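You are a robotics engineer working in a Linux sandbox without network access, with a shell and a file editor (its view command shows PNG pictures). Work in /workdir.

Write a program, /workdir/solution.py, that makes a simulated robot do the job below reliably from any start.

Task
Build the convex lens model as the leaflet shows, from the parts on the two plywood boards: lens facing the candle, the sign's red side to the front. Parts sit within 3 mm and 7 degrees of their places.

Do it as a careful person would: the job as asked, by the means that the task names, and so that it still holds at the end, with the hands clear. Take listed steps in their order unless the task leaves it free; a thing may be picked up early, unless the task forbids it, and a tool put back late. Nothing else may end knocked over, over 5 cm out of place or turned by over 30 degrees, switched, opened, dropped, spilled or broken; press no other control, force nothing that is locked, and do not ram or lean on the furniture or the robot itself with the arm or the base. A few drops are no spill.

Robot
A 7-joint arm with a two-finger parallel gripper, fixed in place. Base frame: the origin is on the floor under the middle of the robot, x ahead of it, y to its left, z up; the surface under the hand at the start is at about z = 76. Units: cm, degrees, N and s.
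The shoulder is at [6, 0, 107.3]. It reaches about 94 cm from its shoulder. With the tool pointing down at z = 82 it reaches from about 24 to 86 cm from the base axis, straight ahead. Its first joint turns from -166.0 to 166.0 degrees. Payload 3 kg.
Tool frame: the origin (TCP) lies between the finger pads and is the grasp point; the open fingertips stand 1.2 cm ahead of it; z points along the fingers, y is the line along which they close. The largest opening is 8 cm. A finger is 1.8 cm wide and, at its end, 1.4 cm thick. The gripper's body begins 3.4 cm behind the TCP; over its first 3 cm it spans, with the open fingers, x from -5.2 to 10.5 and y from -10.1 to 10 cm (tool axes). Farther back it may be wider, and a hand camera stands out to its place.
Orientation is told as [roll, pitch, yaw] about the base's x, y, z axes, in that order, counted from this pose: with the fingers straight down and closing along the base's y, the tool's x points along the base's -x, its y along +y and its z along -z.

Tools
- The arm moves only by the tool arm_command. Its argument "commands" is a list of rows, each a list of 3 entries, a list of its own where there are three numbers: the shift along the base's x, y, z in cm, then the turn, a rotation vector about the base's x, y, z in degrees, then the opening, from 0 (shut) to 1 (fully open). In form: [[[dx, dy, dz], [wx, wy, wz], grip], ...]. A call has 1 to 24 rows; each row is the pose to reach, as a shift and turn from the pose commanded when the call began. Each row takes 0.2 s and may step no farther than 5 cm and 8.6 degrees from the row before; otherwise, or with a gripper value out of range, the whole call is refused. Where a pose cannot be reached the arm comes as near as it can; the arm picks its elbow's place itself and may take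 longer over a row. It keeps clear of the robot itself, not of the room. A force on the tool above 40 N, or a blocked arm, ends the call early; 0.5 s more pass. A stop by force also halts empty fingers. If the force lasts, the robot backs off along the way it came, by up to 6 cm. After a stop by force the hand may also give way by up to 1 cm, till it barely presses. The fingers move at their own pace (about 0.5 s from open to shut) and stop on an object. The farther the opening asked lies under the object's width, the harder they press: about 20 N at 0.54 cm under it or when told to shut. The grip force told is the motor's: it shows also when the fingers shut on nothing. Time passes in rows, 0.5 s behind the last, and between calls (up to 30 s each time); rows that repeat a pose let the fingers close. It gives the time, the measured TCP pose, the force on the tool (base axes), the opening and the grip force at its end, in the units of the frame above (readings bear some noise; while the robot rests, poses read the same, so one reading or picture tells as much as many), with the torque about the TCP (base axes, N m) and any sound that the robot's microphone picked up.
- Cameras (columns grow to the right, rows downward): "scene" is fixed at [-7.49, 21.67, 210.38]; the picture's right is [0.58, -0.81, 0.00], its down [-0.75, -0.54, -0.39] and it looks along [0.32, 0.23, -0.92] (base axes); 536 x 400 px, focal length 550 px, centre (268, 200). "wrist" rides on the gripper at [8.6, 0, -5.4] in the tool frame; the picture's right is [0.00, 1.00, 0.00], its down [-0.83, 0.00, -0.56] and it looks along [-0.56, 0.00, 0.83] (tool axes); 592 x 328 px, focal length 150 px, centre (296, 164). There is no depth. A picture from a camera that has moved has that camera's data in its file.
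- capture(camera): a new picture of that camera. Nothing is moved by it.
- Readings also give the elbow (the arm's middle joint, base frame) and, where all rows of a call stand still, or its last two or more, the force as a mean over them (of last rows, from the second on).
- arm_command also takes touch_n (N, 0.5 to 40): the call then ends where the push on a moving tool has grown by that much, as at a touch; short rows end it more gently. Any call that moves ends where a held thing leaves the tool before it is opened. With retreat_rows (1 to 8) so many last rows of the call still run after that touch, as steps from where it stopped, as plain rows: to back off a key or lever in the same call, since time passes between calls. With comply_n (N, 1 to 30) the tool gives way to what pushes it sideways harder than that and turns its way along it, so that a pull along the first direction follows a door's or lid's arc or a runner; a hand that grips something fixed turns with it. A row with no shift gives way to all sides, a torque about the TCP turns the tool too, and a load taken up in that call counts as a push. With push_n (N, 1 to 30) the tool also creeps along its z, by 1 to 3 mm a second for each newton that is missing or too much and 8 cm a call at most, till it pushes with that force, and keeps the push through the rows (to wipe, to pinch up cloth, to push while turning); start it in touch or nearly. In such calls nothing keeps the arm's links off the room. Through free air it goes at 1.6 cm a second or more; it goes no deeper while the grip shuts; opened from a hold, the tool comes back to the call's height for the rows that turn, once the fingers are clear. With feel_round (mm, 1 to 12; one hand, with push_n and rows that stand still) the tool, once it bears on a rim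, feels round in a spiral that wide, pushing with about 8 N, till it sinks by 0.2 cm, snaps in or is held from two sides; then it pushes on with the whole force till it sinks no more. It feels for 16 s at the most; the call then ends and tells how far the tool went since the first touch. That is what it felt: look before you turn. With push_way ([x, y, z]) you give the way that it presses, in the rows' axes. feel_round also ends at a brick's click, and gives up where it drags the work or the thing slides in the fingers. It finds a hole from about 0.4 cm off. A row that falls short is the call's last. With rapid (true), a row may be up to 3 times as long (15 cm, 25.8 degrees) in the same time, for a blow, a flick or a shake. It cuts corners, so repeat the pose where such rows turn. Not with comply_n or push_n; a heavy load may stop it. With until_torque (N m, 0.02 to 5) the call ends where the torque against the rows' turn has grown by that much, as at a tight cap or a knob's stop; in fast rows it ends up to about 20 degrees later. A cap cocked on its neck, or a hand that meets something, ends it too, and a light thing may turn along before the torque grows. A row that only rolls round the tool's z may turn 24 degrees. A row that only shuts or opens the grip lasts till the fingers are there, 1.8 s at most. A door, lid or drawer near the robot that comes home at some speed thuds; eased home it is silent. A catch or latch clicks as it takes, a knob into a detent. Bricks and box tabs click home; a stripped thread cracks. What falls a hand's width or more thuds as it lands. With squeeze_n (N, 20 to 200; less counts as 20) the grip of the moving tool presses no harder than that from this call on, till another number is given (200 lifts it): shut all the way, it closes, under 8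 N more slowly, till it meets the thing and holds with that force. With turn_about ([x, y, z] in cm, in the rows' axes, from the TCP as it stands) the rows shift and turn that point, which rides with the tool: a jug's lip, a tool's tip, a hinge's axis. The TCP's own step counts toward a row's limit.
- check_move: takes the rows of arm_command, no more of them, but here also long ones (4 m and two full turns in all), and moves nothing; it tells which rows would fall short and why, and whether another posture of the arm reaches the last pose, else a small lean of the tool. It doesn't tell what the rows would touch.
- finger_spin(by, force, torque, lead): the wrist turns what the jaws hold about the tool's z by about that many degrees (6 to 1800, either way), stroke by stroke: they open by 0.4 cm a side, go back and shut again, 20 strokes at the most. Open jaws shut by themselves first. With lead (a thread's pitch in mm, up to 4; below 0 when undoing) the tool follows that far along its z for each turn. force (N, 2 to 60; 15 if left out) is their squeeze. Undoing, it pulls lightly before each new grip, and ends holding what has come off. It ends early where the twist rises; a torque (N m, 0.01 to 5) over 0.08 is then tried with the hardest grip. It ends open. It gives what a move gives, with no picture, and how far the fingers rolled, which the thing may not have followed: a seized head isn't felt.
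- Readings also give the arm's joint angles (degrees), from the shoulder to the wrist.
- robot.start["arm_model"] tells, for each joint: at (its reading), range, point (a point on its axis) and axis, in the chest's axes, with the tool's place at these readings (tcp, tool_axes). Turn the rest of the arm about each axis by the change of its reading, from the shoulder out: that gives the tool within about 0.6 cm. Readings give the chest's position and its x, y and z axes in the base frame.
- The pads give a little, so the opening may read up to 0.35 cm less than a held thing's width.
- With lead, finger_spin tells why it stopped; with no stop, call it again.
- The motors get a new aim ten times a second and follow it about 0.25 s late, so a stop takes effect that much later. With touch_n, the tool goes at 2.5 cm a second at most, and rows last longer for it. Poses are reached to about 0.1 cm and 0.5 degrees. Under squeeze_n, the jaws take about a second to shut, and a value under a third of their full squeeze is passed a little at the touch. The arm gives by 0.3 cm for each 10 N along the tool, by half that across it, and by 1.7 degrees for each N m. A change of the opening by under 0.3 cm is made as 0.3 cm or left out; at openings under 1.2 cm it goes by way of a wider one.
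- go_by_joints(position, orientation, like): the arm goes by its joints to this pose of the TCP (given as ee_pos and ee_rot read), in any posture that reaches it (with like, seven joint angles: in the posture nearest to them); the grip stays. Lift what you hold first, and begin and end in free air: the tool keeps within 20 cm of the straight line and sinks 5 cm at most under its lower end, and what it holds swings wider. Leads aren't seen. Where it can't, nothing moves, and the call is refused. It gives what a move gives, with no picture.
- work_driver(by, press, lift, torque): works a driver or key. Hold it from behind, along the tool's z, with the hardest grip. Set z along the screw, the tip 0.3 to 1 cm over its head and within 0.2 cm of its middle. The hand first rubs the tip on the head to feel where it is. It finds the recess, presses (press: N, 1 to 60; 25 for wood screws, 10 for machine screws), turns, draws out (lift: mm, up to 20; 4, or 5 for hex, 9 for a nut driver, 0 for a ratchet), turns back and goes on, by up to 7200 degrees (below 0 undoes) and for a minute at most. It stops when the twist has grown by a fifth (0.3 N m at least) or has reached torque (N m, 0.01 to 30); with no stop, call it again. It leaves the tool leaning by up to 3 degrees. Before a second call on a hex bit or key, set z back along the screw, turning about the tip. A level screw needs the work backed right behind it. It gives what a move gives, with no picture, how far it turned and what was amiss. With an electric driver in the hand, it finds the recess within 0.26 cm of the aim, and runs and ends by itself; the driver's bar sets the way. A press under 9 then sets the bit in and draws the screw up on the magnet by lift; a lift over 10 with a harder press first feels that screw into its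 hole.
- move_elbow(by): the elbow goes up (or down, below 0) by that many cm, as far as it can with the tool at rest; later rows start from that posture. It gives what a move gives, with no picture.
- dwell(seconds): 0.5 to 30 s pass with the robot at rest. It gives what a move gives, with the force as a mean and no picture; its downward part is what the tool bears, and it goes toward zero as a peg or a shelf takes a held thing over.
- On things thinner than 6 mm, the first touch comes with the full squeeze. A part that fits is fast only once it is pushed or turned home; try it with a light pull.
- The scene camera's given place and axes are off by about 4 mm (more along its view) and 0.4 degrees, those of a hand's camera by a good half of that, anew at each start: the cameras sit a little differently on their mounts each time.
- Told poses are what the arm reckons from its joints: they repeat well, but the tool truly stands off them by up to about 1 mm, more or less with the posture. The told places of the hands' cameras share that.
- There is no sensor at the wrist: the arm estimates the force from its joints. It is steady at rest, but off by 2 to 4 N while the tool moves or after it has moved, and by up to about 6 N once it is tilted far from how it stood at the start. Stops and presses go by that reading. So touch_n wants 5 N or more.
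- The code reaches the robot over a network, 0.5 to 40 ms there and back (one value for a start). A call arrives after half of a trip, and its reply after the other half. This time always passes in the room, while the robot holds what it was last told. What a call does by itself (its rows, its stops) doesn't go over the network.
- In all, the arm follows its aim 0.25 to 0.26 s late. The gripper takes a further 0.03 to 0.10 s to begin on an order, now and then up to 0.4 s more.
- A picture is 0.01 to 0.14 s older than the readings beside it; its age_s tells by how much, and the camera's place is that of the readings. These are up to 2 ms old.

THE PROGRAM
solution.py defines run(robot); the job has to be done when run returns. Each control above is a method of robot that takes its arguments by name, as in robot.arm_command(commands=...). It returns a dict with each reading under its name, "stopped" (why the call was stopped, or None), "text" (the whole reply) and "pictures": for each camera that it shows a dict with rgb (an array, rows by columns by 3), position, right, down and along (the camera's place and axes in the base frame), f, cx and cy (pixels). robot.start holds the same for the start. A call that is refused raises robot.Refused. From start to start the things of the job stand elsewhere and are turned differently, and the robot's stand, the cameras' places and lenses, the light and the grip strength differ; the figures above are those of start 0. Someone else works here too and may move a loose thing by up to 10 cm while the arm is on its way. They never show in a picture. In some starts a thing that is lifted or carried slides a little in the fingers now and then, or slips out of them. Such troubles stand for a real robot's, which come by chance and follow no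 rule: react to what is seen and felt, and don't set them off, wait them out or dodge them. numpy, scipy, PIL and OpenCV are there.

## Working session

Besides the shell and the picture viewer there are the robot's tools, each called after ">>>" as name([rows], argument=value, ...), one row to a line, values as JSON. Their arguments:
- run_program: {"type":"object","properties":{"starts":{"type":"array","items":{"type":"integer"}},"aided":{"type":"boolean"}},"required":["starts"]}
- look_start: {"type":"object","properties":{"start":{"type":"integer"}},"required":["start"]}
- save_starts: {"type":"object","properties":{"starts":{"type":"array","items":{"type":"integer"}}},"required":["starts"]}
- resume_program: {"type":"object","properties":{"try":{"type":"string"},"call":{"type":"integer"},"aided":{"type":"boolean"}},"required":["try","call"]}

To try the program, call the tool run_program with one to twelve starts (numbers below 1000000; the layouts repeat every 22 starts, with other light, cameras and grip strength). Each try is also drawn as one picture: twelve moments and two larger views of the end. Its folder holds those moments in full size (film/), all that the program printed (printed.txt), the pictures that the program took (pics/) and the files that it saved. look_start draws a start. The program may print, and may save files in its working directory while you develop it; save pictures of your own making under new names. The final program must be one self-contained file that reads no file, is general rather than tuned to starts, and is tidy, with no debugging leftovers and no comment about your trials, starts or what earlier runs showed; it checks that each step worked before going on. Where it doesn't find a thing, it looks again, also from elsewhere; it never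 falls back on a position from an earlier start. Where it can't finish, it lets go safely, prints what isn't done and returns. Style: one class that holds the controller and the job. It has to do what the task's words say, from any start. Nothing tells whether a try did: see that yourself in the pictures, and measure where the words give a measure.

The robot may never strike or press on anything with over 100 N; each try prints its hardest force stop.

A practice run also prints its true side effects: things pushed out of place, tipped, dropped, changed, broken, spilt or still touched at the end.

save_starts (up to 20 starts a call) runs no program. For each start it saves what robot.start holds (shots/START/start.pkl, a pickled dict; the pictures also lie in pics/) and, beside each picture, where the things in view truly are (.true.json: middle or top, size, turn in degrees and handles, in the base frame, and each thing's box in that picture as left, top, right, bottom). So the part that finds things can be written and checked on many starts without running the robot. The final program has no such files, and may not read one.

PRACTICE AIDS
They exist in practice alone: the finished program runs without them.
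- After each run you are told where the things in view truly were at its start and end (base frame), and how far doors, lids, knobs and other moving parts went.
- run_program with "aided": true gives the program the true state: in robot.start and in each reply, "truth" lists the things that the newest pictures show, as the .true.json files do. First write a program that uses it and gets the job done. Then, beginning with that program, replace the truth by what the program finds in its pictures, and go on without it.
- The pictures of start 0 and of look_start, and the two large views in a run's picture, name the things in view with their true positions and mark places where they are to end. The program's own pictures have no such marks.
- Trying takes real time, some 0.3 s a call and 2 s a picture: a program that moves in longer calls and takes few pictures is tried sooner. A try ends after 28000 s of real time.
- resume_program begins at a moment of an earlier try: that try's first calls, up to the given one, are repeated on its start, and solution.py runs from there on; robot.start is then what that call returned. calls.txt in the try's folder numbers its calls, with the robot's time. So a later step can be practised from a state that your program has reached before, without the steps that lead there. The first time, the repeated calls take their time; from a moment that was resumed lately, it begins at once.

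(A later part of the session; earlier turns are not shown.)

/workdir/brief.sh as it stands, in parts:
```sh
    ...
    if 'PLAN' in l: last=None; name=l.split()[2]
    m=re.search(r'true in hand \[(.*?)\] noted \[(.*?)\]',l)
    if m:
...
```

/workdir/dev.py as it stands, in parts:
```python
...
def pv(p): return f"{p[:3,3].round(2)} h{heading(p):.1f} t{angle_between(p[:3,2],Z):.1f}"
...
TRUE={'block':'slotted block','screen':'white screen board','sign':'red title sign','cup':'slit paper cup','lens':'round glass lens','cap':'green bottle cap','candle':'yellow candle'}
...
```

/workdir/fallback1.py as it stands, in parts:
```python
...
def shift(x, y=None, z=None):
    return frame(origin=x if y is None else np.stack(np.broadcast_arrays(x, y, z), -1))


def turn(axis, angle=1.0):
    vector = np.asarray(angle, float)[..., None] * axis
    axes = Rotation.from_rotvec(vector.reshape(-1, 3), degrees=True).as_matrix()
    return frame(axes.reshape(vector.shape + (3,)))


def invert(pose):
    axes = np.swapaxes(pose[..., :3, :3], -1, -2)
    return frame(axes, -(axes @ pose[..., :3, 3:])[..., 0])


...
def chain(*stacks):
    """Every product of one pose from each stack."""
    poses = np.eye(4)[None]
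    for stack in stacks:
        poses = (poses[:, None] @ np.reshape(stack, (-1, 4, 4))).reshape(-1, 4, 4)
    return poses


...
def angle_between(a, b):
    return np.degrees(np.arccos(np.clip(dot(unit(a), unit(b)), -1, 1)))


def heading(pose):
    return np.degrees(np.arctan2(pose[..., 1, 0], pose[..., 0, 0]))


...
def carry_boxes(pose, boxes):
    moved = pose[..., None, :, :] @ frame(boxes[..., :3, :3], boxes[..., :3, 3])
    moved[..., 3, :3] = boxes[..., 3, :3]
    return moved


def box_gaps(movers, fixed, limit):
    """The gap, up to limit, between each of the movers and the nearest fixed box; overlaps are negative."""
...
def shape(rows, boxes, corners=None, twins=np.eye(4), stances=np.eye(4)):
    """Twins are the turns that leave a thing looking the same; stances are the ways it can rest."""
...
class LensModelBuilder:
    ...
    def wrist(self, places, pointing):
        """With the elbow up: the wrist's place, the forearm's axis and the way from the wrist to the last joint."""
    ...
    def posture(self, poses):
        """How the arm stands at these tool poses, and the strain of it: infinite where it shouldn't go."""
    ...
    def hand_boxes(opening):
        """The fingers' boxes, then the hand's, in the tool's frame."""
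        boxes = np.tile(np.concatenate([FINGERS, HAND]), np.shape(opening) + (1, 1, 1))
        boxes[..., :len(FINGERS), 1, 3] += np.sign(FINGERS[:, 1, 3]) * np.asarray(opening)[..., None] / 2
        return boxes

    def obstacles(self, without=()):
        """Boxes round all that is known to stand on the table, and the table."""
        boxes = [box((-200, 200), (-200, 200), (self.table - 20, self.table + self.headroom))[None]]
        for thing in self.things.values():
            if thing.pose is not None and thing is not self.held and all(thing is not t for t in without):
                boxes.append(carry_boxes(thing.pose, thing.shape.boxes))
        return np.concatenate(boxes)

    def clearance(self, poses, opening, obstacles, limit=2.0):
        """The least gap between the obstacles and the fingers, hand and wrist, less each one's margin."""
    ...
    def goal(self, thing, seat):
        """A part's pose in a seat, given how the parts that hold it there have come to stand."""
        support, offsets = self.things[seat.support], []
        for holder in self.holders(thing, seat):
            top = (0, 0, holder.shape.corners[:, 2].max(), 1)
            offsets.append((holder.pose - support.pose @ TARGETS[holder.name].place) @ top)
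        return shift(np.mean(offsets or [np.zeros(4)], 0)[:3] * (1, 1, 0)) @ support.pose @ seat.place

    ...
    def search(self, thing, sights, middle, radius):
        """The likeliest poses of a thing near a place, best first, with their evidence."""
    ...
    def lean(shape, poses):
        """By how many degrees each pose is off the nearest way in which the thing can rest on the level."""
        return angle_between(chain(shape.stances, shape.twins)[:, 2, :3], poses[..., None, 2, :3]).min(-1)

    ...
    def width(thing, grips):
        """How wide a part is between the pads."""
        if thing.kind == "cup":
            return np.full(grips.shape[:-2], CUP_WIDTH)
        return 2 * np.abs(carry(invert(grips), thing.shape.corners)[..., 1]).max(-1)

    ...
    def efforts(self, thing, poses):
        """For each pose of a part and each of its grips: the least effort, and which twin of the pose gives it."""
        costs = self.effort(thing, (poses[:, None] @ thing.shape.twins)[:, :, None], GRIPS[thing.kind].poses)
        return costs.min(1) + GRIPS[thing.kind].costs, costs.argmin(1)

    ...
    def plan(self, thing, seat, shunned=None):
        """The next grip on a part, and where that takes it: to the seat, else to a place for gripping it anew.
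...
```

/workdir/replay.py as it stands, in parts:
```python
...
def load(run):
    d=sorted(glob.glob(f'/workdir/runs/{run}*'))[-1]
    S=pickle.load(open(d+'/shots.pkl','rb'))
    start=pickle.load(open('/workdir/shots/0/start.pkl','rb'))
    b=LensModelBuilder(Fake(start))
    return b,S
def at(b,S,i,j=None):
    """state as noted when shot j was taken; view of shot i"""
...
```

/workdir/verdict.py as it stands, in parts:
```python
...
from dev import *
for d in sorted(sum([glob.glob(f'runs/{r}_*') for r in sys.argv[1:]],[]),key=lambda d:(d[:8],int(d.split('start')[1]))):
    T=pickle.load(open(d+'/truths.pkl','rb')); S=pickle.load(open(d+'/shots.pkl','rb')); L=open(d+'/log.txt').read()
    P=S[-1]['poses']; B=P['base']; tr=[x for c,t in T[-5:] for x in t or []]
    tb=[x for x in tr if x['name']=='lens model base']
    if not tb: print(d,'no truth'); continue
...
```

```bash
cd /workdir && for d in runs/029_* runs/031_*; do echo "== $d"; grep -E "INSPECT (screen|first|second)|LOWER screen" $d/log.txt | sed -E 's/ +/ /g' | cut -c1-150 | head -7; done | head -130
```

```text
== runs/029_start12
237 INSPECT first block True [0.04 0.64] [-0.01 0.04 -0. ]
347 INSPECT second block True [0.05 0.34] [-0.01 -0.05 -0. ]
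396 LOWER screen from d[-0.1 0.4 18.3]mm r[-0.1 -0.1 0.2] -> d[0. 0.2 0.3]mm r[-0.1 -0.1 0.2] left 0.03 F [-0.6 -0.7 5.4]
414 INSPECT screen True [0.14 1.23] [-0.14 0.03 0. ]
770 INSPECT first block True [0.08 1.06] [ 0.08 0.01 -0. ]
770 INSPECT second block True [0.04 0.44] [-0.01 -0.04 0. ]
770 INSPECT screen True [0.07 0.84] [-0.06 -0.02 0.01]
== runs/029_start15
182 INSPECT first block True [0.05 0.23] [-0.04 -0.02 0. ]
268 INSPECT second block True [0.07 0.67] [-0.06 0.04 0. ]
309 LOWER screen from d[-0.5 0.2 20.6]mm r[0.1 0.2 0.1] -> d[ 0.1 0.3 20.8]mm r[0. 0. 0.] left 2.08 F [ 0.4 0.2 -8.3]
327 LOWER screen from d[ 0. 0.2 25.6]mm r[0.4 0.2 0. ] -> d[ 0.4 -0.5 25.3]mm r[ 0.1 -0.2 0. ] left 2.53 F [-2.2 0.4 -2.2]
351 LOWER screen from d[ 0.4 -0.5 18.6]mm r[ 0.1 -0.2 -0.2] -> d[-0.4 0.4 3.7]mm r[-0. -0.2 -0.2] left 0.37 F [ 0.6 -1. 2.9]
372 INSPECT screen True [0.15 0.54] [-0.08 0.13 0. ]
789 INSPECT first block True [0.03 0.82] [ 0.01 -0.03 -0. ]
== runs/029_start17
275 INSPECT first block True [0.02 0.45] [-0.01 -0.02 0. ]
348 INSPECT second block True [0.07 0.52] [-0.04 -0.06 0. ]
396 LOWER screen from d[ 0.5 -0. 18. ]mm r[-0. -0. -0.3] -> d[ 0.2 -0.2 0.8]mm r[ 0.3 -0. -0.3] left 0.08 F [1. 0.4 0.4]
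413 INSPECT screen True [0.14 1.61] [-0.13 -0.06 -0. ]
726 INSPECT first block True [0.02 1.22] [-0.01 -0.01 0. ]
726 INSPECT second block True [0.08 0.97] [-0.06 -0.06 0. ]
726 INSPECT screen True [0.17 2.06] [-0.12 -0.12 0. ]
== runs/029_start18
191 INSPECT first block True [0.09 1.02] [-0.09 0.03 0. ]
253 INSPECT second block True [0.05 0.11] [-0.04 0.03 -0. ]
315 LOWER screen from d[ 0.3 -0.7 18.7]mm r[-0.1 0.2 -0.1] -> d[-0.1 -0.6 0.9]mm r[ 0.1 0.1 -0. ] left 0.09 F [-0.8 -1.8 4.9]
334 INSPECT screen False [0.29 0.43] [-0.15 -0.25 0. ]
334 INSPECT first block True [0.05 0.63] [-0.03 0.03 0. ]
334 INSPECT second block True [0.03 0.14] [-0.03 -0.01 -0. ]
365 LOWER screen from d[-0.7 0.4 17.8]mm r[ 0.2 0. -0.2] -> d[-0.7 0.2 -0.3]mm r[ 0.3 0. -0.2] left -0.03 F [ 0.5 -0.6 2.2]
== runs/029_start2
181 INSPECT first block True [0.08 0.21] [0.01 0.08 0.01]
337 INSPECT second block True [0.06 0.68] [-0.05 0.03 0. ]
381 LOWER screen from d[ 0.3 0.3 17.7]mm r[-0.1 -0.4 0. ] -> d[ 0. -0.1 0.7]mm r[-0.1 -0.2 0.1] left 0.07 F [0.3 0.2 2.6]
397 INSPECT screen True [0.18 1.4 ] [-0.01 0.18 -0. ]
== runs/029_start5
180 INSPECT first block True [0.05 0.96] [-0.04 -0.03 0. ]
236 INSPECT second block True [0.11 0.7 ] [-0.11 0.03 0. ]
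280 LOWER screen from d[ 1. 0.4 18.5]mm r[ 0.1 -0.1 0. ] -> d[0.2 0.3 0.1]mm r[ 0.2 -0.1 0. ] left 0.01 F [ 0.8 -1.2 6. ]
301 INSPECT screen True [0.19 0.56] [-0.18 0.07 0. ]
== runs/029_start6
186 INSPECT first block True [0.05 0.35] [-0.05 -0. 0. ]
248 INSPECT second block True [0.04 0.41] [-0.04 0. 0. ]
295 LOWER screen from d[ 0.1 -0.1 18.6]mm r[0.3 0. 0. ] -> d[-0.4 -0.4 0.8]mm r[0.1 0. 0. ] left 0.08 F [-1.4 -0.4 4.9]
311 INSPECT screen True [0.16 1.16] [-0.15 -0.05 0. ]
610 INSPECT first block True [0.01 0.39] [-0. 0.01 0. ]
610 INSPECT second block True [0.02 2.04] [ 0. -0.02 0. ]
610 INSPECT screen False [0.24 2.76] [-0.24 -0.02 -0. ]
== runs/031_start110
183 INSPECT first block True [0.05 0.35] [-0.04 0.04 0. ]
401 INSPECT second block True [0.07 0.27] [-0.05 -0.05 0. ]
447 LOWER screen from d[-0.6 -0.1 18. ]mm r[-0. 0. -0.2] -> d[-0.8 0.1 1.3]mm r[ 0.2 0. -0.2] left 0.13 F [-0.5 0.3 5.6]
462 INSPECT screen True [0.02 1.48] [-0.01 -0.01 0. ]
768 INSPECT first block True [0.06 0.38] [-0. 0.06 0. ]
768 INSPECT second block True [0.05 0.36] [-0.05 -0.01 0. ]
768 INSPECT screen True [0.16 0.84] [-0.16 0.02 0.01]
== runs/031_start111
== runs/031_start112
177 INSPECT first block True [0.09 0.33] [0.06 0.07 0. ]
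340 INSPECT second block True [0.05 0.22] [-0.02 0.05 -0. ]
383 LOWER screen from d[ 0.3 0.3 17.1]mm r[ 0.1 -0. -0.1] -> d[-0.7 0.2 1.2]mm r[-0. -0. -0.1] left 0.12 F [0. 0.2 6. ]
405 INSPECT screen False [0.22 0.81] [-0.11 0.18 -0. ]
405 INSPECT first block True [0.06 0.94] [0.03 0.05 0. ]
405 INSPECT second block True [0.04 0.81] [-0.03 -0.01 -0. ]
440 LOWER screen from d[-0.3 0.1 18.2]mm r[-0. -0. 0.2] -> d[-0.2 0.4 0. ]mm r[-0.2 -0. 0.1] left 0.00 F [ 0.7 -0.7 1.8]
== runs/031_start113
178 INSPECT first block True [0.06 0.14] [-0.03 -0.05 -0. ]
295 INSPECT second block True [0.05 0.73] [-0.05 0.02 0. ]
334 LOWER screen from d[-0.3 -0.1 18.6]mm r[-0.1 0. -0.1] -> d[-0.9 0.4 13.2]mm r[-0. -0.1 -0.1] left 1.32 F [0.9 0.4 1. ]
350 INSPECT screen True [0.15 1.44] [-0.15 -0.05 0.01]
772 INSPECT first block True [0.04 0.41] [0.04 0.02 0. ]
772 INSPECT second block True [0.06 0.45] [ 0.06 -0.01 -0. ]
772 INSPECT screen True [0.22 1.62] [-0.21 -0.06 0.01]
== runs/031_start114
175 INSPECT first block True [0.03 0.53] [-0.01 -0.03 -0. ]
242 INSPECT second block True [0.04 0.19] [ 0.04 -0.01 -0. ]
288 LOWER screen from d[-0.1 0.1 17.5]mm r[-0.3 -0.1 0.2] -> d[-0.5 0.5 0.5]mm r[-0.3 -0.2 0.2] left 0.05 F [ 0.6 -1.3 4.7]
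306 INSPECT screen False [0.24 1.94] [-0.23 -0.04 0.01]
306 INSPECT first block True [0.04 0.5 ] [-0.04 0.01 -0. ]
306 INSPECT second block True [0.01 0.3 ] [ 0. 0.01 -0. ]
346 LOWER screen from d[-0. 0.3 17.9]mm r[ 0. -0. 0.] -> d[-0.3 0.4 0.4]mm r[ 0. -0.1 0.1] left 0.04 F [0.8 0.8 4.4]
== runs/031_start115
187 INSPECT first block True [0.08 1.21] [-0.07 0.04 0. ]
244 INSPECT second block True [0.08 0.17] [-0.07 0.04 -0. ]
291 LOWER screen from d[-0.1 0.1 18.2]mm r[-0.1 -0. -0.1] -> d[-0.5 0.3 -1. ]mm r[-0.1 -0. -0.1] left -0.10 F [-0.1 0.2 4.3]
314 INSPECT screen False [0.22 1.26] [-0.22 0. -0.01]
314 INSPECT first block True [0.06 1.48] [-0.05 0.04 0. ]
314 INSPECT second block True [0.08 0.48] [-0.08 -0.01 -0. ]
352 LOWER screen from d[ 0. -0.2 17.7]mm r[-0. -0.1 0.2] -> d[-0.1 0.1 -0.2]mm r[-0.2 0. 0.2] left -0.02 F [-0.2 -2. 4.4]
== runs/031_start116
186 INSPECT first block True [0.03 0.39] [ 0.02 -0.02 0. ]
255 INSPECT second block True [0.03 1.09] [ 0.01 -0.03 0. ]
304 LOWER screen from d[-0.2 -0.4 19. ]mm r[ 0.2 -0.2 -0.2] -> d[-1.1 0.1 0.8]mm r[ 0.1 -0.2 -0.2] left 0.08 F [-0.6 0.5 6.1]
321 INSPECT screen True [0.04 0.84] [-0.03 -0.02 0.01]
638 INSPECT first block True [0.01 0.48] [ 0.01 0.01 -0. ]
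638 INSPECT second block True [0.06 1.08] [ 0.06 -0. -0. ]
638 INSPECT screen True [0.07 0.84] [-0.05 -0.05 0. ]
== runs/031_start117
239 INSPECT first block True [0.04 0.18] [ 0.04 -0.02 0. ]
452 INSPECT second block True [0.07 0.13] [-0.07 0.01 0. ]
496 LOWER screen from d[-0.1 0.1 17.7]mm r[0.1 0.1 0.2] -> d[-0.2 0.8 0.2]mm r[0. 0.2 0.2] left 0.02 F [ 0.3 -0.2 4.3]
512 INSPECT screen True [0.18 0.53] [-0.02 0.17 0. ]
812 INSPECT first block True [0.04 0.09] [ 0.04 0.01 -0. ]
812 INSPECT second block True [0.09 0.3 ] [ 0.09 -0.01 -0. ]
812 INSPECT screen True [0.18 0.47] [-0.08 0.16 0.01]
== runs/031_start118
298 INSPECT first block True [0.07 0.58] [-0.04 -0.06 0.01]
416 INSPECT second block True [0.05 0.89] [-0.03 0.04 0. ]
461 LOWER screen from d[ 0.1 -0.1 18.3]mm r[-0. -0.2 0.1] -> d[0.5 0.3 0.4]mm r[-0. -0.2 0.1] left 0.04 F [-0.8 -2. 3.6]
477 INSPECT screen True [0.03 1.34] [ 0.02 -0.01 -0. ]
865 INSPECT first block True [0.06 0.14] [ 0. -0.06 0. ]
865 INSPECT second block True [0.09 0.5 ] [ 0.09 -0. -0. ]
865 INSPECT screen True [0.07 0.5 ] [-0.07 -0.02 0.01]
== runs/031_start119
227 INSPECT first block True [0.09 0.39] [-0.09 0.02 0. ]
280 INSPECT second block True [0.09 0.5 ] [-0.09 -0.02 0.01]
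322 LOWER screen from d[ 0.1 0.4 18.6]mm r[-0.1 0. -0. ] -> d[-0.2 0.6 0.7]mm r[ 0.1 0.1 -0. ] left 0.07 F [ 0.7 -0.6 5.1]
340 INSPECT screen False [0.28 1.9 ] [-0.27 0.08 -0. ]
340 INSPECT first block True [0.04 0.42] [-0.04 0.01 0. ]
340 INSPECT second block True [0.04 0.64] [-0.01 -0.04 0.01]
377 LOWER screen from d[ 0. 0.3 18.1]mm r[ 0.2 0.1 -0.2] -> d[-0.5 0.3 0.9]mm r[-0. 0.1 -0.2] left 0.09 F [-0.2 -0.9 4.7]
== runs/031_start120
228 INSPECT first block True [0.04 0.42] [-0.03 0.02 0. ]
291 INSPECT second block True [0.11 0.61] [-0.1 -0.04 -0. ]
352 LOWER screen from d[ 0.1 -0.1 17.9]mm r[0.2 0. 0.3] -> d[-0.9 -0.1 1.2]mm r[0.3 0. 0.2] left 0.12 F [-0.8 -0.2 3.2]
372 INSPECT screen True [0.17 2.97] [ 0.13 -0.1 -0. ]
783 INSPECT first block True [0.02 0.74] [-0. -0.02 0. ]
783 INSPECT second block True [0.05 0.29] [ 0.04 -0.04 -0. ]
```

```bash
cd /workdir && cat > t20.py <<'E'
import pickle,glob,re,sys,numpy as np
from dev import *
for d in sorted(sum([glob.glob(f'runs/{r}_*') for r in sys.argv[1:]],[])):
    L=open(d+'/log.txt').read().split('\n'); T=pickle.load(open(d+'/truths.pkl','rb')); S=pickle.load(open(d+'/shots.pkl','rb')); B=S[-1]['poses']['base']
    last=None;first=None
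    for l in L:
        if 'PLAN screen' in l: first=None; g=re.search(r'tilt (\S+) grip (\[.*?\])',l); g=g.groups() if g else None
        m=re.search(r'true in hand \[(.*?)\] noted \[(.*?)\]',l)
        if m:
            last=np.subtract(*(np.array(g.split(),float) for g in m.groups()))
            if first is None: first=last
        if 'LOWER screen' in l: low=last
        if 'INSPECT screen' in l and first is not None:
            t=float(l.split()[0]); tr=[x for c,tt in T if abs(c-t)<9 for x in tt or []]
            b=[x for x in tr if x['name']=='lens model base']; s=[x for x in tr if x['name']==TRUE['screen']]; k=[x for x in tr if x['name']==TRUE['block']]
            if b and s and 'low' in dir() and low is not None:
                o=np.array(b[-1]['centre']); e=(np.array(s[-1]['centre'])-o)@B[:3,:3]-(-15,0,0)
                ks=sorted([(((np.array(x['centre'])-o)@B[:3,:3]),(x['yaw']-heading(B)+45)%90-45) for x in k[-2:]],key=lambda a:a[0][1])
                print(d[5:].ljust(13),'inhand',first.round(2),low.round(2),'true',e[:2].round(2),'t',s[-1]['tilt'],'y%.1f'%((s[-1]['yaw']-heading(B)+45)%90-45),'seen',l[l.rindex('['):-4],'blk',[(round(p[0]+15,2),round(y,1)) for p,y in ks].__repr__().replace('np.float64',''))
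            low=None
E
python3 t20.py 029 031 028 | sed -E 's/ +/ /g'
```

```text
028_start11 inhand [ 0.09 0.01 -0.08] [ 0.05 0.12 -0.04] true [ 0.18 -0.03] t 1 y0.2 seen [ 0.06 -0.03 -0 blk [((0.11), (1.2)), ((0.03), (0.2))]
028_start2 inhand [-0.15 -0.04 0.06] [-0.1 0.17 0.02] true [0. 0.22] t 0 y0.5 seen [-0.04 0.21 -0 blk [((-0.01), (1.5)), ((-0.0), (1.5))]
028_start2 inhand [-0.13 -0.1 0.06] [-0.07 0.11 0.09] true [0.21 0.14] t 2 y0.5 seen [ 0.12 0.16 -0 blk [((0.06), (1.5)), ((-0.0), (0.5))]
028_start5 inhand [-0.04 0.09 0.03] [0.03 0.02 0.03] true [-0.24 0.21] t 3 y0.2 seen [-0.36 0.19 -0 blk [((-0.03), (-0.8)), ((0.01), (-0.8))]
028_start5 inhand [-0.17 -0.02 -0.07] [-0.21 0.02 -0.05] true [-0.22 -0.07] t 2 y-0.8 seen [-0.27 -0.03 0 blk [((-0.03), (0.2)), ((0.01), (-0.8))]
028_start5 inhand [-0.13 0.01 -0.11] [-0.11 -0.07 -0.06] true [0.04 0.23] t 0 y1.2 seen [-0.09 0.26 0 blk [((-0.03), (1.2)), ((-0.06), (1.2))]
028_start5 inhand [ 0.09 0.02 -0.03] [-0.05 0.01 -0.09] true [0.13 0.02] t 2 y0.2 seen [ 0.1 0.05 -0 blk [((-0.03), (1.2)), ((-0.06), (1.2))]
028_start8 inhand [-0.11 -0. 0.01] [-0.03 0.13 0.06] true [0.23 0.04] t 3 y0.0 seen [0.21 0.04 0 blk [((0.07), (1.0)), ((-0.06), (0.0))]
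028_start8 inhand [ 0.03 0.04 -0.03] [ 0.02 0.13 -0.05] true [-0.07 -0.05] t 0 y1.0 seen [-0.09 -0. 0 blk [((0.07), (1.0)), ((0.03), (1.0))]
029_start12 inhand [-0.1 0.04 0. ] [-0.04 0.14 0.01] true [-0.05 0.04] t 0 y-0.5 seen [-0.14 0.03 0 blk [((-0.02), (-0.5)), ((-0.03), (-0.5))]
029_start15 inhand [0.05 0.02 1.9 ] [-0.07 0.2 0.21] true [-0.12 0.07] t 0 y0.5 seen [-0.08 0.13 0 blk [((-0.02), (1.5)), ((-0.03), (1.5))]
029_start17 inhand [0.02 0.04 0.01] [ 0.03 -0.16 0. ] true [ 0.03 -0.09] t 0 y0.9 seen [-0.13 -0.06 -0 blk [((0.01), (0.9)), ((-0.05), (0.9))]
029_start18 inhand [-0.05 0.04 -0.13] [0.04 0.07 0.07] true [-0.05 -0.17] t 1 y-0.1 seen [-0.15 -0.25 0 blk [((0.02), (-1.1)), ((0.15), (-1.1))]
029_start18 inhand [ 0.09 0.05 -0.02] [ 0.1 0.05 -0.12] true [0.05 0. ] t 0 y-1.1 seen [-0.07 0.02 0 blk [((0.02), (-1.1)), ((0.15), (-1.1))]
029_start2 inhand [-0.2 -0.03 0.1 ] [-0.11 0.13 0.11] true [0.08 0.15] t 0 y0.5 seen [-0.01 0.18 -0 blk [((-0.01), (1.5)), ((0.0), (0.5))]
029_start5 inhand [-0.02 0.08 -0.02] [ 0.06 0.03 -0.06] true [-0.17 0.1 ] t 1 y-0.7 seen [-0.18 0.07 0 blk [((-0.03), (-0.7)), ((0.01), (-0.7))]
029_start6 inhand [-0.03 0.02 0.15] [0. 0.13 0.09] true [-0.1 -0.1] t 1 y1.0 seen [-0.15 -0.05 0 blk [((0.11), (1.0)), ((-0.03), (1.0))]
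029_start6 inhand [-0.03 0.05 -0.05] [ 0.04 0.07 -0.06] true [-0.1 -0.1] t 0 y0.0 seen [-0.1 -0.03 0 blk [((0.01), (-1.0)), ((-0.03), (-1.0))]
031_start110 inhand [ 0.11 -0.02 0.01] [-0.02 0.03 0.03] true [0.08 0.08] t 0 y0.9 seen [-0.01 -0.01 0 blk [((0.0), (0.9)), ((-0.05), (0.9))]
031_start112 inhand [-0.07 0.01 0.06] [-0.03 0.04 0.01] true [-0.02 0.07] t 0 y-0.5 seen [-0.11 0.18 -0 blk [((-0.02), (-0.5)), ((-0.0), (-0.5))]
031_start112 inhand [-0.11 0.02 -0.02] [-0.06 0.02 -0.06] true [0.06 0.14] t 0 y-0.5 seen [0. 0.18 0 blk [((-0.02), (-0.5)), ((-0.0), (-0.5))]
031_start113 inhand [0.04 0.01 1.4 ] [-0.03 -0.01 1.32] true [-0.13 -0.05] t 1 y0.4 seen [-0.15 -0.05 0 blk [((0.11), (1.4)), ((-0.04), (1.4))]
031_start114 inhand [-0.11 -0.01 -0.05] [-0.09 0.03 0.02] true [-0.11 0.03] t 1 y-0.2 seen [-0.23 -0.04 0 blk [((0.01), (0.8)), ((0.0), (0.8))]
031_start114 inhand [ 0.02 -0. 0.03] [0.02 0.04 0.02] true [-0.17 0.1 ] t 2 y0.8 seen [-0.2 0.09 0 blk [((0.01), (0.8)), ((0.0), (0.8))]
031_start114 inhand [-0.05 0.03 1.42] [0.01 0.04 0.66] true [-0.02 0.23] t 0 y0.8 seen [ 0.02 0.17 -0 blk [((0.01), (0.8)), ((0.0), (0.8))]
031_start115 inhand [ 0.02 0.03 -0.17] [ 0.03 -0.04 -0.12] true [-0.18 0.03] t 2 y0.1 seen [-0.22 0. -0 blk [((0.02), (-0.9)), ((0.02), (-0.9))]
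031_start115 inhand [ 0.01 0.03 -0.05] [ 0.02 0.04 -0.02] true [-0.18 0.03] t 2 y0.1 seen [-0.22 0.06 0 blk [((0.02), (1.1)), ((-0.06), (1.1))]
031_start115 inhand [-0.01 -0.05 0.03] [ 0.01 -0.02 0.03] true [-0.03 0.04] t 0 y0.1 seen [-0.06 0.01 0 blk [((0.02), (-0.9)), ((0.08), (-0.9))]
031_start116 inhand [-0.04 0.04 0.04] [0.03 0.01 0.04] true [ 0.01 -0.06] t 0 y0.9 seen [-0.03 -0.02 0 blk [((0.1), (0.9)), ((-0.02), (0.9))]
031_start117 inhand [ 0.14 0.01 -0.04] [ 0. -0.02 0. ] true [0.06 0.16] t 0 y1.0 seen [-0.02 0.17 0 blk [((0.03), (1.0)), ((0.04), (1.0))]
031_start118 inhand [0.16 0. 0.08] [ 0.04 -0.18 0.13] true [ 0.11 -0. ] t 0 y0.3 seen [ 0.02 -0.01 -0 blk [((0.03), (0.3)), ((-0.04), (1.3))]
031_start119 inhand [0.09 0.04 0.03] [ 0.06 -0.09 -0.01] true [-0.05 -0.03] t 0 y-0.1 seen [-0.27 0.08 -0 blk [((-0.07), (-1.1)), ((0.03), (-1.1))]
031_start119 inhand [-0.06 -0.03 -0.12] [-0.07 -0.06 -0.1 ] true [0.23 0.11] t 3 y0.9 seen [ 0.23 0.13 -0 blk [((0.07), (0.9)), ((-0.04), (0.9))]
031_start120 inhand [-0.07 0.02 0.09] [-0.04 0.14 0.05] true [ 0.05 -0.08] t 2 y0.6 seen [ 0.13 -0.1 -0 blk [((-0.05), (1.6)), ((-0.1), (0.6))]
031_start121 inhand [0.04 0.02 0.08] [0.02 0.03 0.06] true [0.03 0.04] t 0 y0.4 seen [-0.1 0.1 0 blk [((0.04), (1.4)), ((0.02), (1.4))]
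```

```bash
cd /workdir && grep -vE "measure|held" runs/031_start111/log.txt | sed -E 's/ +/ /g' | cut -c1-150 | sed -n 8,36p; cat replay.py t11.py t16.py
```

```text
54 calib d[ 0.7 -0.8 -1.1]mm r[ 0. 0.4 -0.1] [29.55 45.77 78.43] h-48.0 t0.1 0.83
67 locate cup [7, 8] 21 [59.53 17.99 77.49] h18.1 t24.8 seat0 ['0.61/1.19', '0.14/0.77']
67 locate cap [7, 8] 21 [48.35 19.85 78.57] h32.2 t0.0 seat0 ['1.34/2.23', '0.10/0.26']
98 locate first block [9, 10] 21 [ 6.28 84.62 77.23] h129.2 t90.0 seat0 ['1.21/1.82', '0.99/2.06']
98 locate second block [9, 10] 21 None []
127 locate second block [11, 12] 28 [18.13 70.07 77.23] h-2.3 t90.0 seat0 ['0.55/0.90', '0.53/1.16']
127 SCOUT second block [18.13 70.07 77.23] h-2.3 t90.0 true [([6.4, 84.6, 77.2], 97.0, 90)]
143 locate first block [13] 12 [ 6.36 84.61 77.28] h9.2 t90.0 seat0 ['0.90/1.44', '0.68/1.44']
155 locate first block [13, 14] 2.5 [ 6.35 84.62 77.32] h21.8 t90.0 seat0 ['1.87/2.96', '1.33/2.97']
155 PLAN first block [ 6.35 84.62 77.32] h21.8 t90.0 tool tilt 18.0 grip [-1.1 0.3 -0.3] station [ 0.8 67.44 78.83] h180.0 t90.0
167 locate first block [15] 12 [ 2.29 88.53 77.25] h-10.3 t90.0 seat0 ['0.65/0.81', '0.55/0.91']
167 picked w 4.58 0.0
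167 TROUBLE things have moved round the first block
175 locate first block [16] 12 [ 2.28 88.43 77.31] h-103.1 t90.0 seat0 ['0.92/0.99', '0.72/1.19']
180 locate first block [16, 17] 2.5 [ 2.27 88.42 77.3 ] h-124.0 t90.0 seat0 ['1.90/2.30', '1.33/2.52']
180 PLAN first block none
180 PLAN first block none
180 PLAN first block none
180 PLAN first block none
180 TROUBLE no grip takes the first block to its place
209 locate first block [18] 12 [ 2.28 88.46 77.27] h-8.4 t90.0 seat0 ['0.88/1.20', '0.70/1.40']
216 locate first block [18, 19] 2.5 [ 2.28 88.44 77.28] h-37.3 t90.0 seat0 ['2.08/2.69', '1.54/2.90']
216 PLAN first block none
216 PLAN first block none
216 PLAN first block none
216 PLAN first block none
216 TROUBLE no grip takes the first block to its place
243 locate first block [20] 12 [ 2.25 88.48 77.25] h0.9 t90.0 seat0 ['0.87/1.20', '0.71/1.41']
250 locate first block [20, 21] 2.5 [ 2.28 88.44 77.3 ] h-21.9 t90.0 seat0 ['2.04/2.70', '1.54/3.05']
from devview import *
import glob,sys,time
from dev import ALL,pv,dv
def load(run):
    d=sorted(glob.glob(f'/workdir/runs/{run}*'))[-1]
    S=pickle.load(open(d+'/shots.pkl','rb'))
    start=pickle.load(open('/workdir/shots/0/start.pkl','rb'))
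    b=LensModelBuilder(Fake(start))
    return b,S
def at(b,S,i,j=None):
    """state as noted when shot j was taken; view of shot i"""
    s=S[i if j is None else j]
    for n,p in s['poses'].items(): b.things[n].pose=p
    for n,p in s.get('supports',{}).items(): b.things[n].seat=p and (TARGETS if p=='base' else STORED)[n]
    for n,p in s.get('seats',{}).items(): b.things[n].seat=ALL[p]
    b.gripped=s.get('gripped')
    b.held=s['held'] and b.things[s['held']]; b.in_hand=s['in_hand']; b.mount_error=s['mount']; b.table=s['table']; b.headroom=0
    b.reading=S[i]['reading']; b.aim=b.tool(); b.opening=b.reading['width']
    v=b.view(S[i]['shot']); v.rgb=S[i]['shot']['rgb']; return v
def overlay(b,v,items,box_,s=6):
    x0,y0,x1,y1=box_
    im=cv2.resize(v.rgb[y0:y1,x0:x1,::-1],None,fx=s,fy=s,interpolation=cv2.INTER_CUBIC)
    im=(255*(im/255.)**.6).astype(np.uint8)
    for (t,pose),col in zip(items,[(255,0,255),(0,255,255),(0,255,0),(255,255,0)]):
        depth=b.sights(t,[v])[0][1]; rows=t.shape.marks
        q=in_sight(v,depth,(invert(b.camera(v))@pose)[None],rows[rows[:,KIND]>WHITE])
        for u,w in (q.pixels-(x0,y0))*s: cv2.circle(im,(int(u),int(w)),1,col,-1)
    return im
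from replay import *
for run in sys.argv[1:]:
    b,S=load(run); k=next(i for i,s in enumerate(S) if s['held'])-1
    at(b,S,k); print(run,end=' ')
    for n in PARTS:
        t=b.things[n]; t0=time.time(); w=b.plan(t,TARGETS[n])
        if n in STORED or w is None: print(n,w and (w.grip[:3,3].round(1).tolist(),int(angle_between((t.pose@w.grip)[:3,2],-Z)),'' if w.seat is TARGETS[n] else 'ST'),end=' ')
        t.pose=b.goal(t,TARGETS[n]); t.seat=TARGETS[n]
    print()
from replay import *
ims=[]
for run,ids in eval(sys.argv[1]):
    b,S=load(run)
    ims+=[S[i]['shot']['rgb'][:,:,::-1] for i in ids]
ims+=[ims[0]*0]*(len(ims)%2)
cv2.imwrite('v/a.png',np.vstack([np.hstack(ims[i:i+2]) for i in range(0,len(ims),2)]))
```

```bash
cd /workdir && python3 t16.py "[('031_start111',[9,16,17,18])]"
```

```text
(no output)
```

View /workdir/v/a.png

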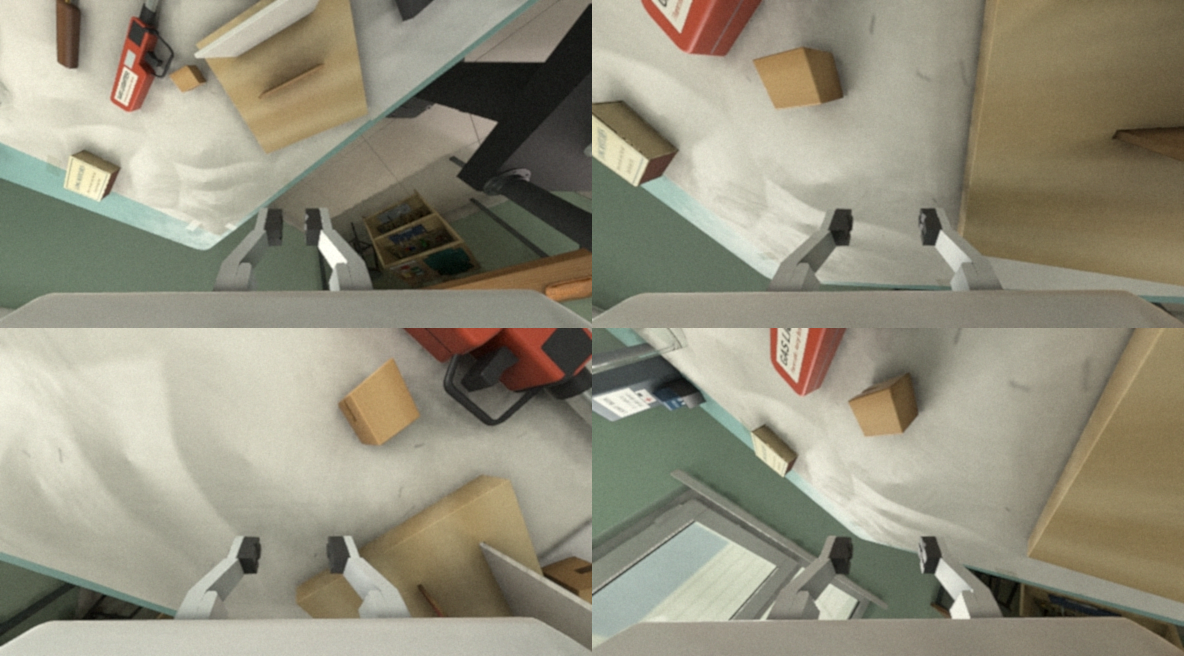

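```bash
cd /workdir && cat > t21.py <<'E'
from replay import *
b,S=load('031_start111'); at(b,S,18); t=b.things['first block']
print(b.shoulder,b.upper_arm+b.forearm,pv(t.pose),np.linalg.norm(t.pose[:3,3]-b.shoulder))
tools = chain(shift(t.pose[:3, 3]), turn(Z, np.arange(0, 360, 6.)), turn(Y, np.arange(-60, 61, 5.)), turn(X, np.arange(-15, 16, 5.)), DOWN, shift([-.5, 0, .5], 0, [[-.7], [-1.2],[-1.6]]))
grips=invert(t.pose)@tools
askew = angle_between(grips[:, None, :3, 1], GRIPS['block'].closings).min(1)
pl,ax,off=b.wrist(tools[:,:3,3],tools[:,:3,2]); reach=np.linalg.norm(pl-b.shoulder,axis=1); bend=angle_between(ax,tools[:,:3,2])
ok=(reach<71.8)&(askew<40); print(ok.sum())
arm=b.posture(tools[ok]); op=b.width(t,grips[ok])+1.2
hand=box_gaps(carry_boxes(tools[ok],b.hand_boxes(op)),b.obstacles([t]),1)
wr=box_gaps(carry_boxes(arm.link,WRIST),b.obstacles([t]),1)[:,0]; fo=box_gaps(carry_boxes(arm.forearm,FOREARM),b.obstacles([t]),1)[:,0]
sl=angle_between(tools[ok,:3,2],-Z)
A=np.column_stack([reach[ok],bend[ok],askew[ok],sl,arm.twist,arm.strain,hand[:,:6].min(1),hand[:,6:].min(1),wr,fo,tools[ok,2,:3]@b.mount[:3,3]])
A=A[(A[:,6:10]>.1).all(1)]; print(len(A)); print(A[np.argsort(A[:,0])[::max(len(A)//14,1)]])
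E
python3 t21.py
```

```text
[  6.01  -0.02 107.3 ] 71.92939498814275 [ 2.27 88.42 77.3 ] h-124.0 t90.0 93.46098340933432
5394
76
[[  71.02   27.5    32.4    41.03 -101.59    1.01    0.12    0.13    1.      0.63    9.62]
 [  71.09   29.7    39.7    45.22 -105.59    1.04    0.31    0.86    1.      0.14    9.89]
 [  71.15   29.54   34.52   40.26 -107.59    1.06    0.4     0.48    1.      1.      9.66]
 [  71.24   30.22   39.7    45.22 -107.2      inf    0.66    0.87    1.      0.32    9.89]
 [  71.32   29.69   37.11   45.   -104.81     inf    1.      0.83    1.      0.51    9.91]
 [  71.48   31.07   34.52   40.26 -110.73     inf    1.      0.48    1.      1.      9.66]
 [  71.52   35.57   31.11   45.    -99.56     inf    0.57    0.74    1.      0.38    9.91]
 [  71.55   31.09   34.52   40.26 -110.57     inf    0.42    0.53    1.      1.      9.66]
 [  71.58   31.21   33.69   37.7  -145.88     inf    0.49    1.      1.      0.94    9.24]
 [  71.64   36.17   31.11   45.   -101.07     inf    0.92    1.      1.      0.54    9.91]
 [  71.68   32.42   31.85   36.22   65.78     inf    0.16    0.17    1.      0.41   -0.46]
 [  71.7    36.34   37.61   30.38 -147.92     inf    0.61    0.2     1.      0.49    9.  ]
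 [  71.71   35.27   26.63   41.03 -100.19     inf    0.77    0.64    1.      1.      9.62]
 [  71.73   36.72   26.12   36.22   73.93     inf    0.2     0.44    1.      1.     -0.46]
 [  71.74   37.26   34.89   31.47 -150.19     inf    0.3     0.71    1.      0.99    8.95]
 [  71.8    38.84   31.11   40.   -109.52     inf    0.68    1.      1.      1.      9.68]]
```

```bash
cd /workdir && grep -n -B9 -A7 "no grip takes the lens" runs/031_start112/log.txt | sed -E 's/ +/ /g; s/mm r\[[^]]*\]//' | cut -c1-140; grep -n -B12 -A12 "didn't come up" runs/031_start118/log.txt | sed -E 's/ +/ /g; s/mm r\[[^]]*\]//' | cut -c1-140
```

```text
154-514 measure base [64] True 0.94 d[-0. -0.2 -0.2]
155-522 measure base [64, 65] True 0.88 d[-0.1 0.2 0.2]
156-522 measure cup [64, 65] True 0.87 d[ 0.3 1.1 -0.9]
157-522 INSPECT cup True [0.1 0.54] [0.01 0.1 0. ]
158-528 measure lens board [66] True 0.86 d[ 0.6 -0.1 0.1]
159-532 measure lens board [66, 67] True 0.89 d[-0.6 0.1 0.1]
160-532 measure lens [66, 67] True 0.69 d[0.4 0.6 0. ]
161-532 PLAN lens none
162-532 PLAN lens none
163:532 TROUBLE no grip takes the lens to its place
164-535 measure lens board [68] True 0.85 d[ 0.1 0.4 -0.2]
165-540 measure lens board [68, 69] True 0.89 d[ 0. -0.5 -0. ]
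166-540 measure lens [68, 69] True 0.66 d[-0.1 0.4 0. ]
167-540 PLAN lens [51.58 39.05 78.93] h128.8 t88.4 tool tilt 30.0 grip [ 1. -0.5 -0. ] station None
168-543 measure lens [70] True 0.63 d[-0.1 0. -0. ]
169-547 measure lens [70, 71] True 0.66 d[-0. 0. -0.]
170-555 true in hand [0.04 0.07 1.24] noted [0.01 0. 1.13]
177-510 STOP stopped in row 9: the held thing left the too [-0.9, 0.7, 0.0] None w 4.94
178-510 TROUBLE the arm stopped on its way: stopped in row 9: the held thing left the tool; the commanded pose is now the measured one
179-516 locate cup [67, 68] 28 [45.93 43.27 78.55] h34.6 t0.1 seat0 ['1.06/1.30', '0.14/0.91']
180-516 SCOUT cup [45.93 43.27 78.55] h34.6 t0.1 true [([46.0, 43.2, 82.2], 35.0, 0)]
181-531 locate cup [69] 12 [45.93 43.28 78.57] h34.7 t0.1 seat0 ['0.54/0.62', '0.18/0.63']
182-537 locate cup [69, 70] 2.5 [45.92 43.29 78.56] h34.7 t0.1 seat0 ['0.98/1.23', '0.17/1.22']
183-537 PLAN cup [45.92 43.29 78.56] h34.7 t0.1 tool tilt 0.0 grip [-0. 0. 7.] station None
184-542 measure cup [71] True 0.88 d[ 0.4 -0.2 0.1]
185-547 measure cup [71, 72] True 0.88 d[ 0.4 -0.1 0. ]
186-549 STOP stopped in row 4: the held thing left the too [0.2, 1.2, -0.2] None w 4.63
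187-553 STOP stopped in row 11: the held thing left the to [-0.2, 0.5, -0.1] None w 4.85
188-553 picked w 4.85 0.1
189:553 TROUBLE the cup didn't come up
190-560 locate cup [73, 74] 28 [45.88 43.3 78.5 ] h34.7 t0.0 seat0 ['0.72/1.23', '0.17/1.24']
191-560 SCOUT cup [45.88 43.3 78.5 ] h34.7 t0.0 true [([46.0, 43.2, 82.2], 35.0, 0)]
192-576 locate cup [75] 12 [45.91 43.22 78.55] h34.7 t0.1 seat0 ['0.55/0.62', '0.23/0.64']
193-582 locate cup [75, 76] 2.5 [45.88 43.28 78.51] h34.6 t0.1 seat0 ['0.92/1.22', '0.14/1.23']
194-582 PLAN cup [45.88 43.28 78.51] h34.6 t0.1 tool tilt 0.0 grip [0. 0. 7.] station None
195-586 measure cup [77] True 0.89 d[ 0.3 -0.2 0.2]
196-591 measure cup [77, 78] True 0.86 d[ 0.2 -0.6 0.5]
197-593 STOP stopped in row 5: the held thing left the too [-0.1, 1.2, -0.6] None w 4.63
198-599 true in hand [ 0.06 -0.05 3.31] noted [ 0.06 -0. 3.15]
199-599 held cup [79] d[ 0.1 -0.8 0.3] w 5.06
200-599 picked w 5.06 4.4
201-601 true in hand [ 0.09 -0.09 3.36] noted [ 0.06 -0.08 3.18]
```

```bash
cd /workdir && cat > t22.py <<'E'
from replay import *
import re
for d in sorted(sum([glob.glob(f'runs/{r}_*') for r in sys.argv[1:]],[]),key=lambda d:int(d.split('start')[1])%22):
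    run=d[5:]; S=pickle.load(open(d+'/shots.pkl','rb')); b,_=load(run); out=[]
    for n in ('screen','lens','candle','sign'):
        ks=[i for i,s in enumerate(S) if s['held']==n]
        if not ks: continue
        at(b,S,ks[0]-2); t=b.things[n]
        if len(t.shape.twins)>4:
            up = t.pose[2, :3]; t.pose = t.pose @ turn(Z, np.degrees(np.arctan2(up[1], up[0])))
        tools=((t.pose@t.shape.twins)[:,None]@GRIPS[n].poses[np.isfinite(GRIPS[n].costs)]).reshape(-1,4,4)
        tools=tools[(angle_between(tools[:,:3,2],-Z)<62)&(abs(tools[:,2,1])<.45)]
        tools=tools[np.isfinite(b.posture(tools).strain)]
        op=b.width(t,invert(t.pose)@tools)+1.2
        g=np.min([b.clearance(shift(0,0,l)@tools@shift(0,0,-k),op,b.obstacles([t]),.5) for l,k in((0,0),(HOVER,0),(0,2),(0,4))],0)
        out.append(f"{n} {(g>0).sum()} {g.max():.2f}")
    print(int(d.split('start')[1])%22,run,' | '.join(out))
E
python3 t22.py 031 029 028
```

```text
0 031_start110 screen 97 0.50 | lens 2 0.45 | candle 588 0.50 | sign 103 0.50
1 031_start111 
2 031_start112 screen 68 0.50 | lens 4 0.42 | candle 586 0.50 | sign 42 0.50
2 029_start2 screen 68 0.50 | lens 6 0.47
2 028_start2 screen 68 0.50 | lens 4 0.49
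3 031_start113 screen 116 0.50 | lens 3 0.39 | candle 593 0.50 | sign 64 0.50
4 031_start114 screen 106 0.50 | lens 6 0.41 | candle 568 0.50 | sign 118 0.50
5 031_start115 screen 65 0.50 | lens 6 0.34 | candle 558 0.50 | sign 48 0.50
5 029_start5 screen 65 0.50
5 028_start5 screen 65 0.50
6 031_start116 screen 85 0.50 | lens 6 0.40 | candle 549 0.50 | sign 118 0.50
6 029_start6 screen 82 0.50 | lens 4 0.47 | candle 552 0.50 | sign 118 0.50
7 031_start117 screen 118 0.50 | lens 6 0.49 | candle 584 0.50 | sign 140 0.50
8 031_start118 screen 154 0.50 | lens 6 0.44 | candle 581 0.50 | sign 175 0.50
8 028_start8 screen 154 0.50 | lens 4 0.48
9 031_start119 screen 64 0.50
10 031_start120 screen 17 0.50 | lens 4 0.47 | candle 590 0.50 | sign 34 0.50
11 031_start121 screen 129 0.50 | lens 4 0.45 | candle 568 0.50 | sign 94 0.50
11 028_start11 screen 131 0.50 | lens 6 0.45 | candle 570 0.50 | sign 88 0.50
12 029_start12 screen 89 0.50 | lens 4 0.49 | candle 557 0.50 | sign 77 0.50
15 029_start15 screen 95 0.50 | lens 6 0.45 | candle 574 0.50 | sign 61 0.50
17 029_start17 screen 101 0.50 | lens 6 0.47 | candle 533 0.50 | sign 135 0.50
18 029_start18 screen 44 0.50 | lens 6 0.44 | candle 576 0.50 | sign 33 0.50
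```

```bash
cd /workdir && cat > t23.py <<'E'
from replay import *
b,S=load('031_start112'); 
for j in (68,70):
    at(b,S,j); t=b.things['lens']; print(pv(t.pose),b.lean(t.shape,t.pose), b.plan(t,TARGETS['lens']) is None)
    c,tw=b.efforts(t,np.stack([t.pose,b.goal(t,TARGETS['lens'])])); print(c)
    tools=((t.pose@t.shape.twins)[:,None]@GRIPS['lens'].poses[:2]).reshape(-1,4,4)
    tools=tools[(angle_between(tools[:,:3,2],-Z)<62)&(abs(tools[:,2,1])<.45)]
    tools=tools[np.isfinite(b.posture(tools).strain)]
    op=b.width(t,invert(t.pose)@tools)+1.2
    for T,o in zip(tools,op):
        print(angle_between(T[:3,2],-Z).round(),(invert(t.pose)@T)[:3,3].round(1),{n:box_gaps(carry_boxes(T,b.hand_boxes(o)),carry_boxes(x.pose,x.shape.boxes),.6).min().round(2) for n,x in b.things.items() if x is not t and box_gaps(carry_boxes(T,b.hand_boxes(o)),carry_boxes(x.pose,x.shape.boxes),.6).min()<.6}, b.clearance(T,o,b.obstacles([t])).round(2)) if j==68 else 0
E
python3 t23.py | sed 's/np.float64//g'
```

```text
[51.56 39.02 78.96] h-50.2 t91.3 1.257346153256142 True
[[ inf  inf  inf  inf  inf  inf]
 [0.31 0.05 1.21 1.43 7.14 5.77]]
45.0 [ 0.6 -0.6  0. ] {'lens board': (-1.51)} -1.76
45.0 [ 0.8 -0.8  0. ] {'lens board': (-1.29)} -1.54
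30.0 [ 0.7 -0.4 -0. ] {'lens board': (0.45), 'candle': (0.1)} -0.15
30.0 [ 1.  -0.5  0. ] {'candle': (0.25)} -0.0
15.0 [ 0.8 -0.2 -0. ] {'candle': (-0.55)} -0.8
15.0 [ 1.1 -0.3  0. ] {'candle': (-0.49)} -0.74
1.0 [ 0.8  0.  -0. ] {'candle': (-1.12)} -1.37
1.0 [1.1 0.  0. ] {'candle': (-1.19)} -1.44
45.0 [ 0.6 -0.6  0. ] {'lens board': (0.33)} 0.23
45.0 [ 0.8 -0.8  0. ] {'lens board': (0.54)} 0.44
30.0 [ 0.7 -0.4 -0. ] {'lens board': (0.45), 'candle': (0.1)} -0.15
30.0 [ 1.  -0.5  0. ] {'candle': (0.25)} -0.0
15.0 [ 0.8 -0.2 -0. ] {'candle': (-0.55)} -0.8
15.0 [ 1.1 -0.3  0. ] {'candle': (-0.49)} -0.74
1.0 [ 0.8  0.  -0. ] {'candle': (-1.12)} -1.37
1.0 [1.1 0.  0. ] {'candle': (-1.19)} -1.44
[51.58 39.05 78.93] h128.8 t88.4 1.6347285104484108 False
[[ inf 0.58  inf  inf  inf  inf]
 [0.31 0.05 1.21 1.43 7.14 5.77]]
```

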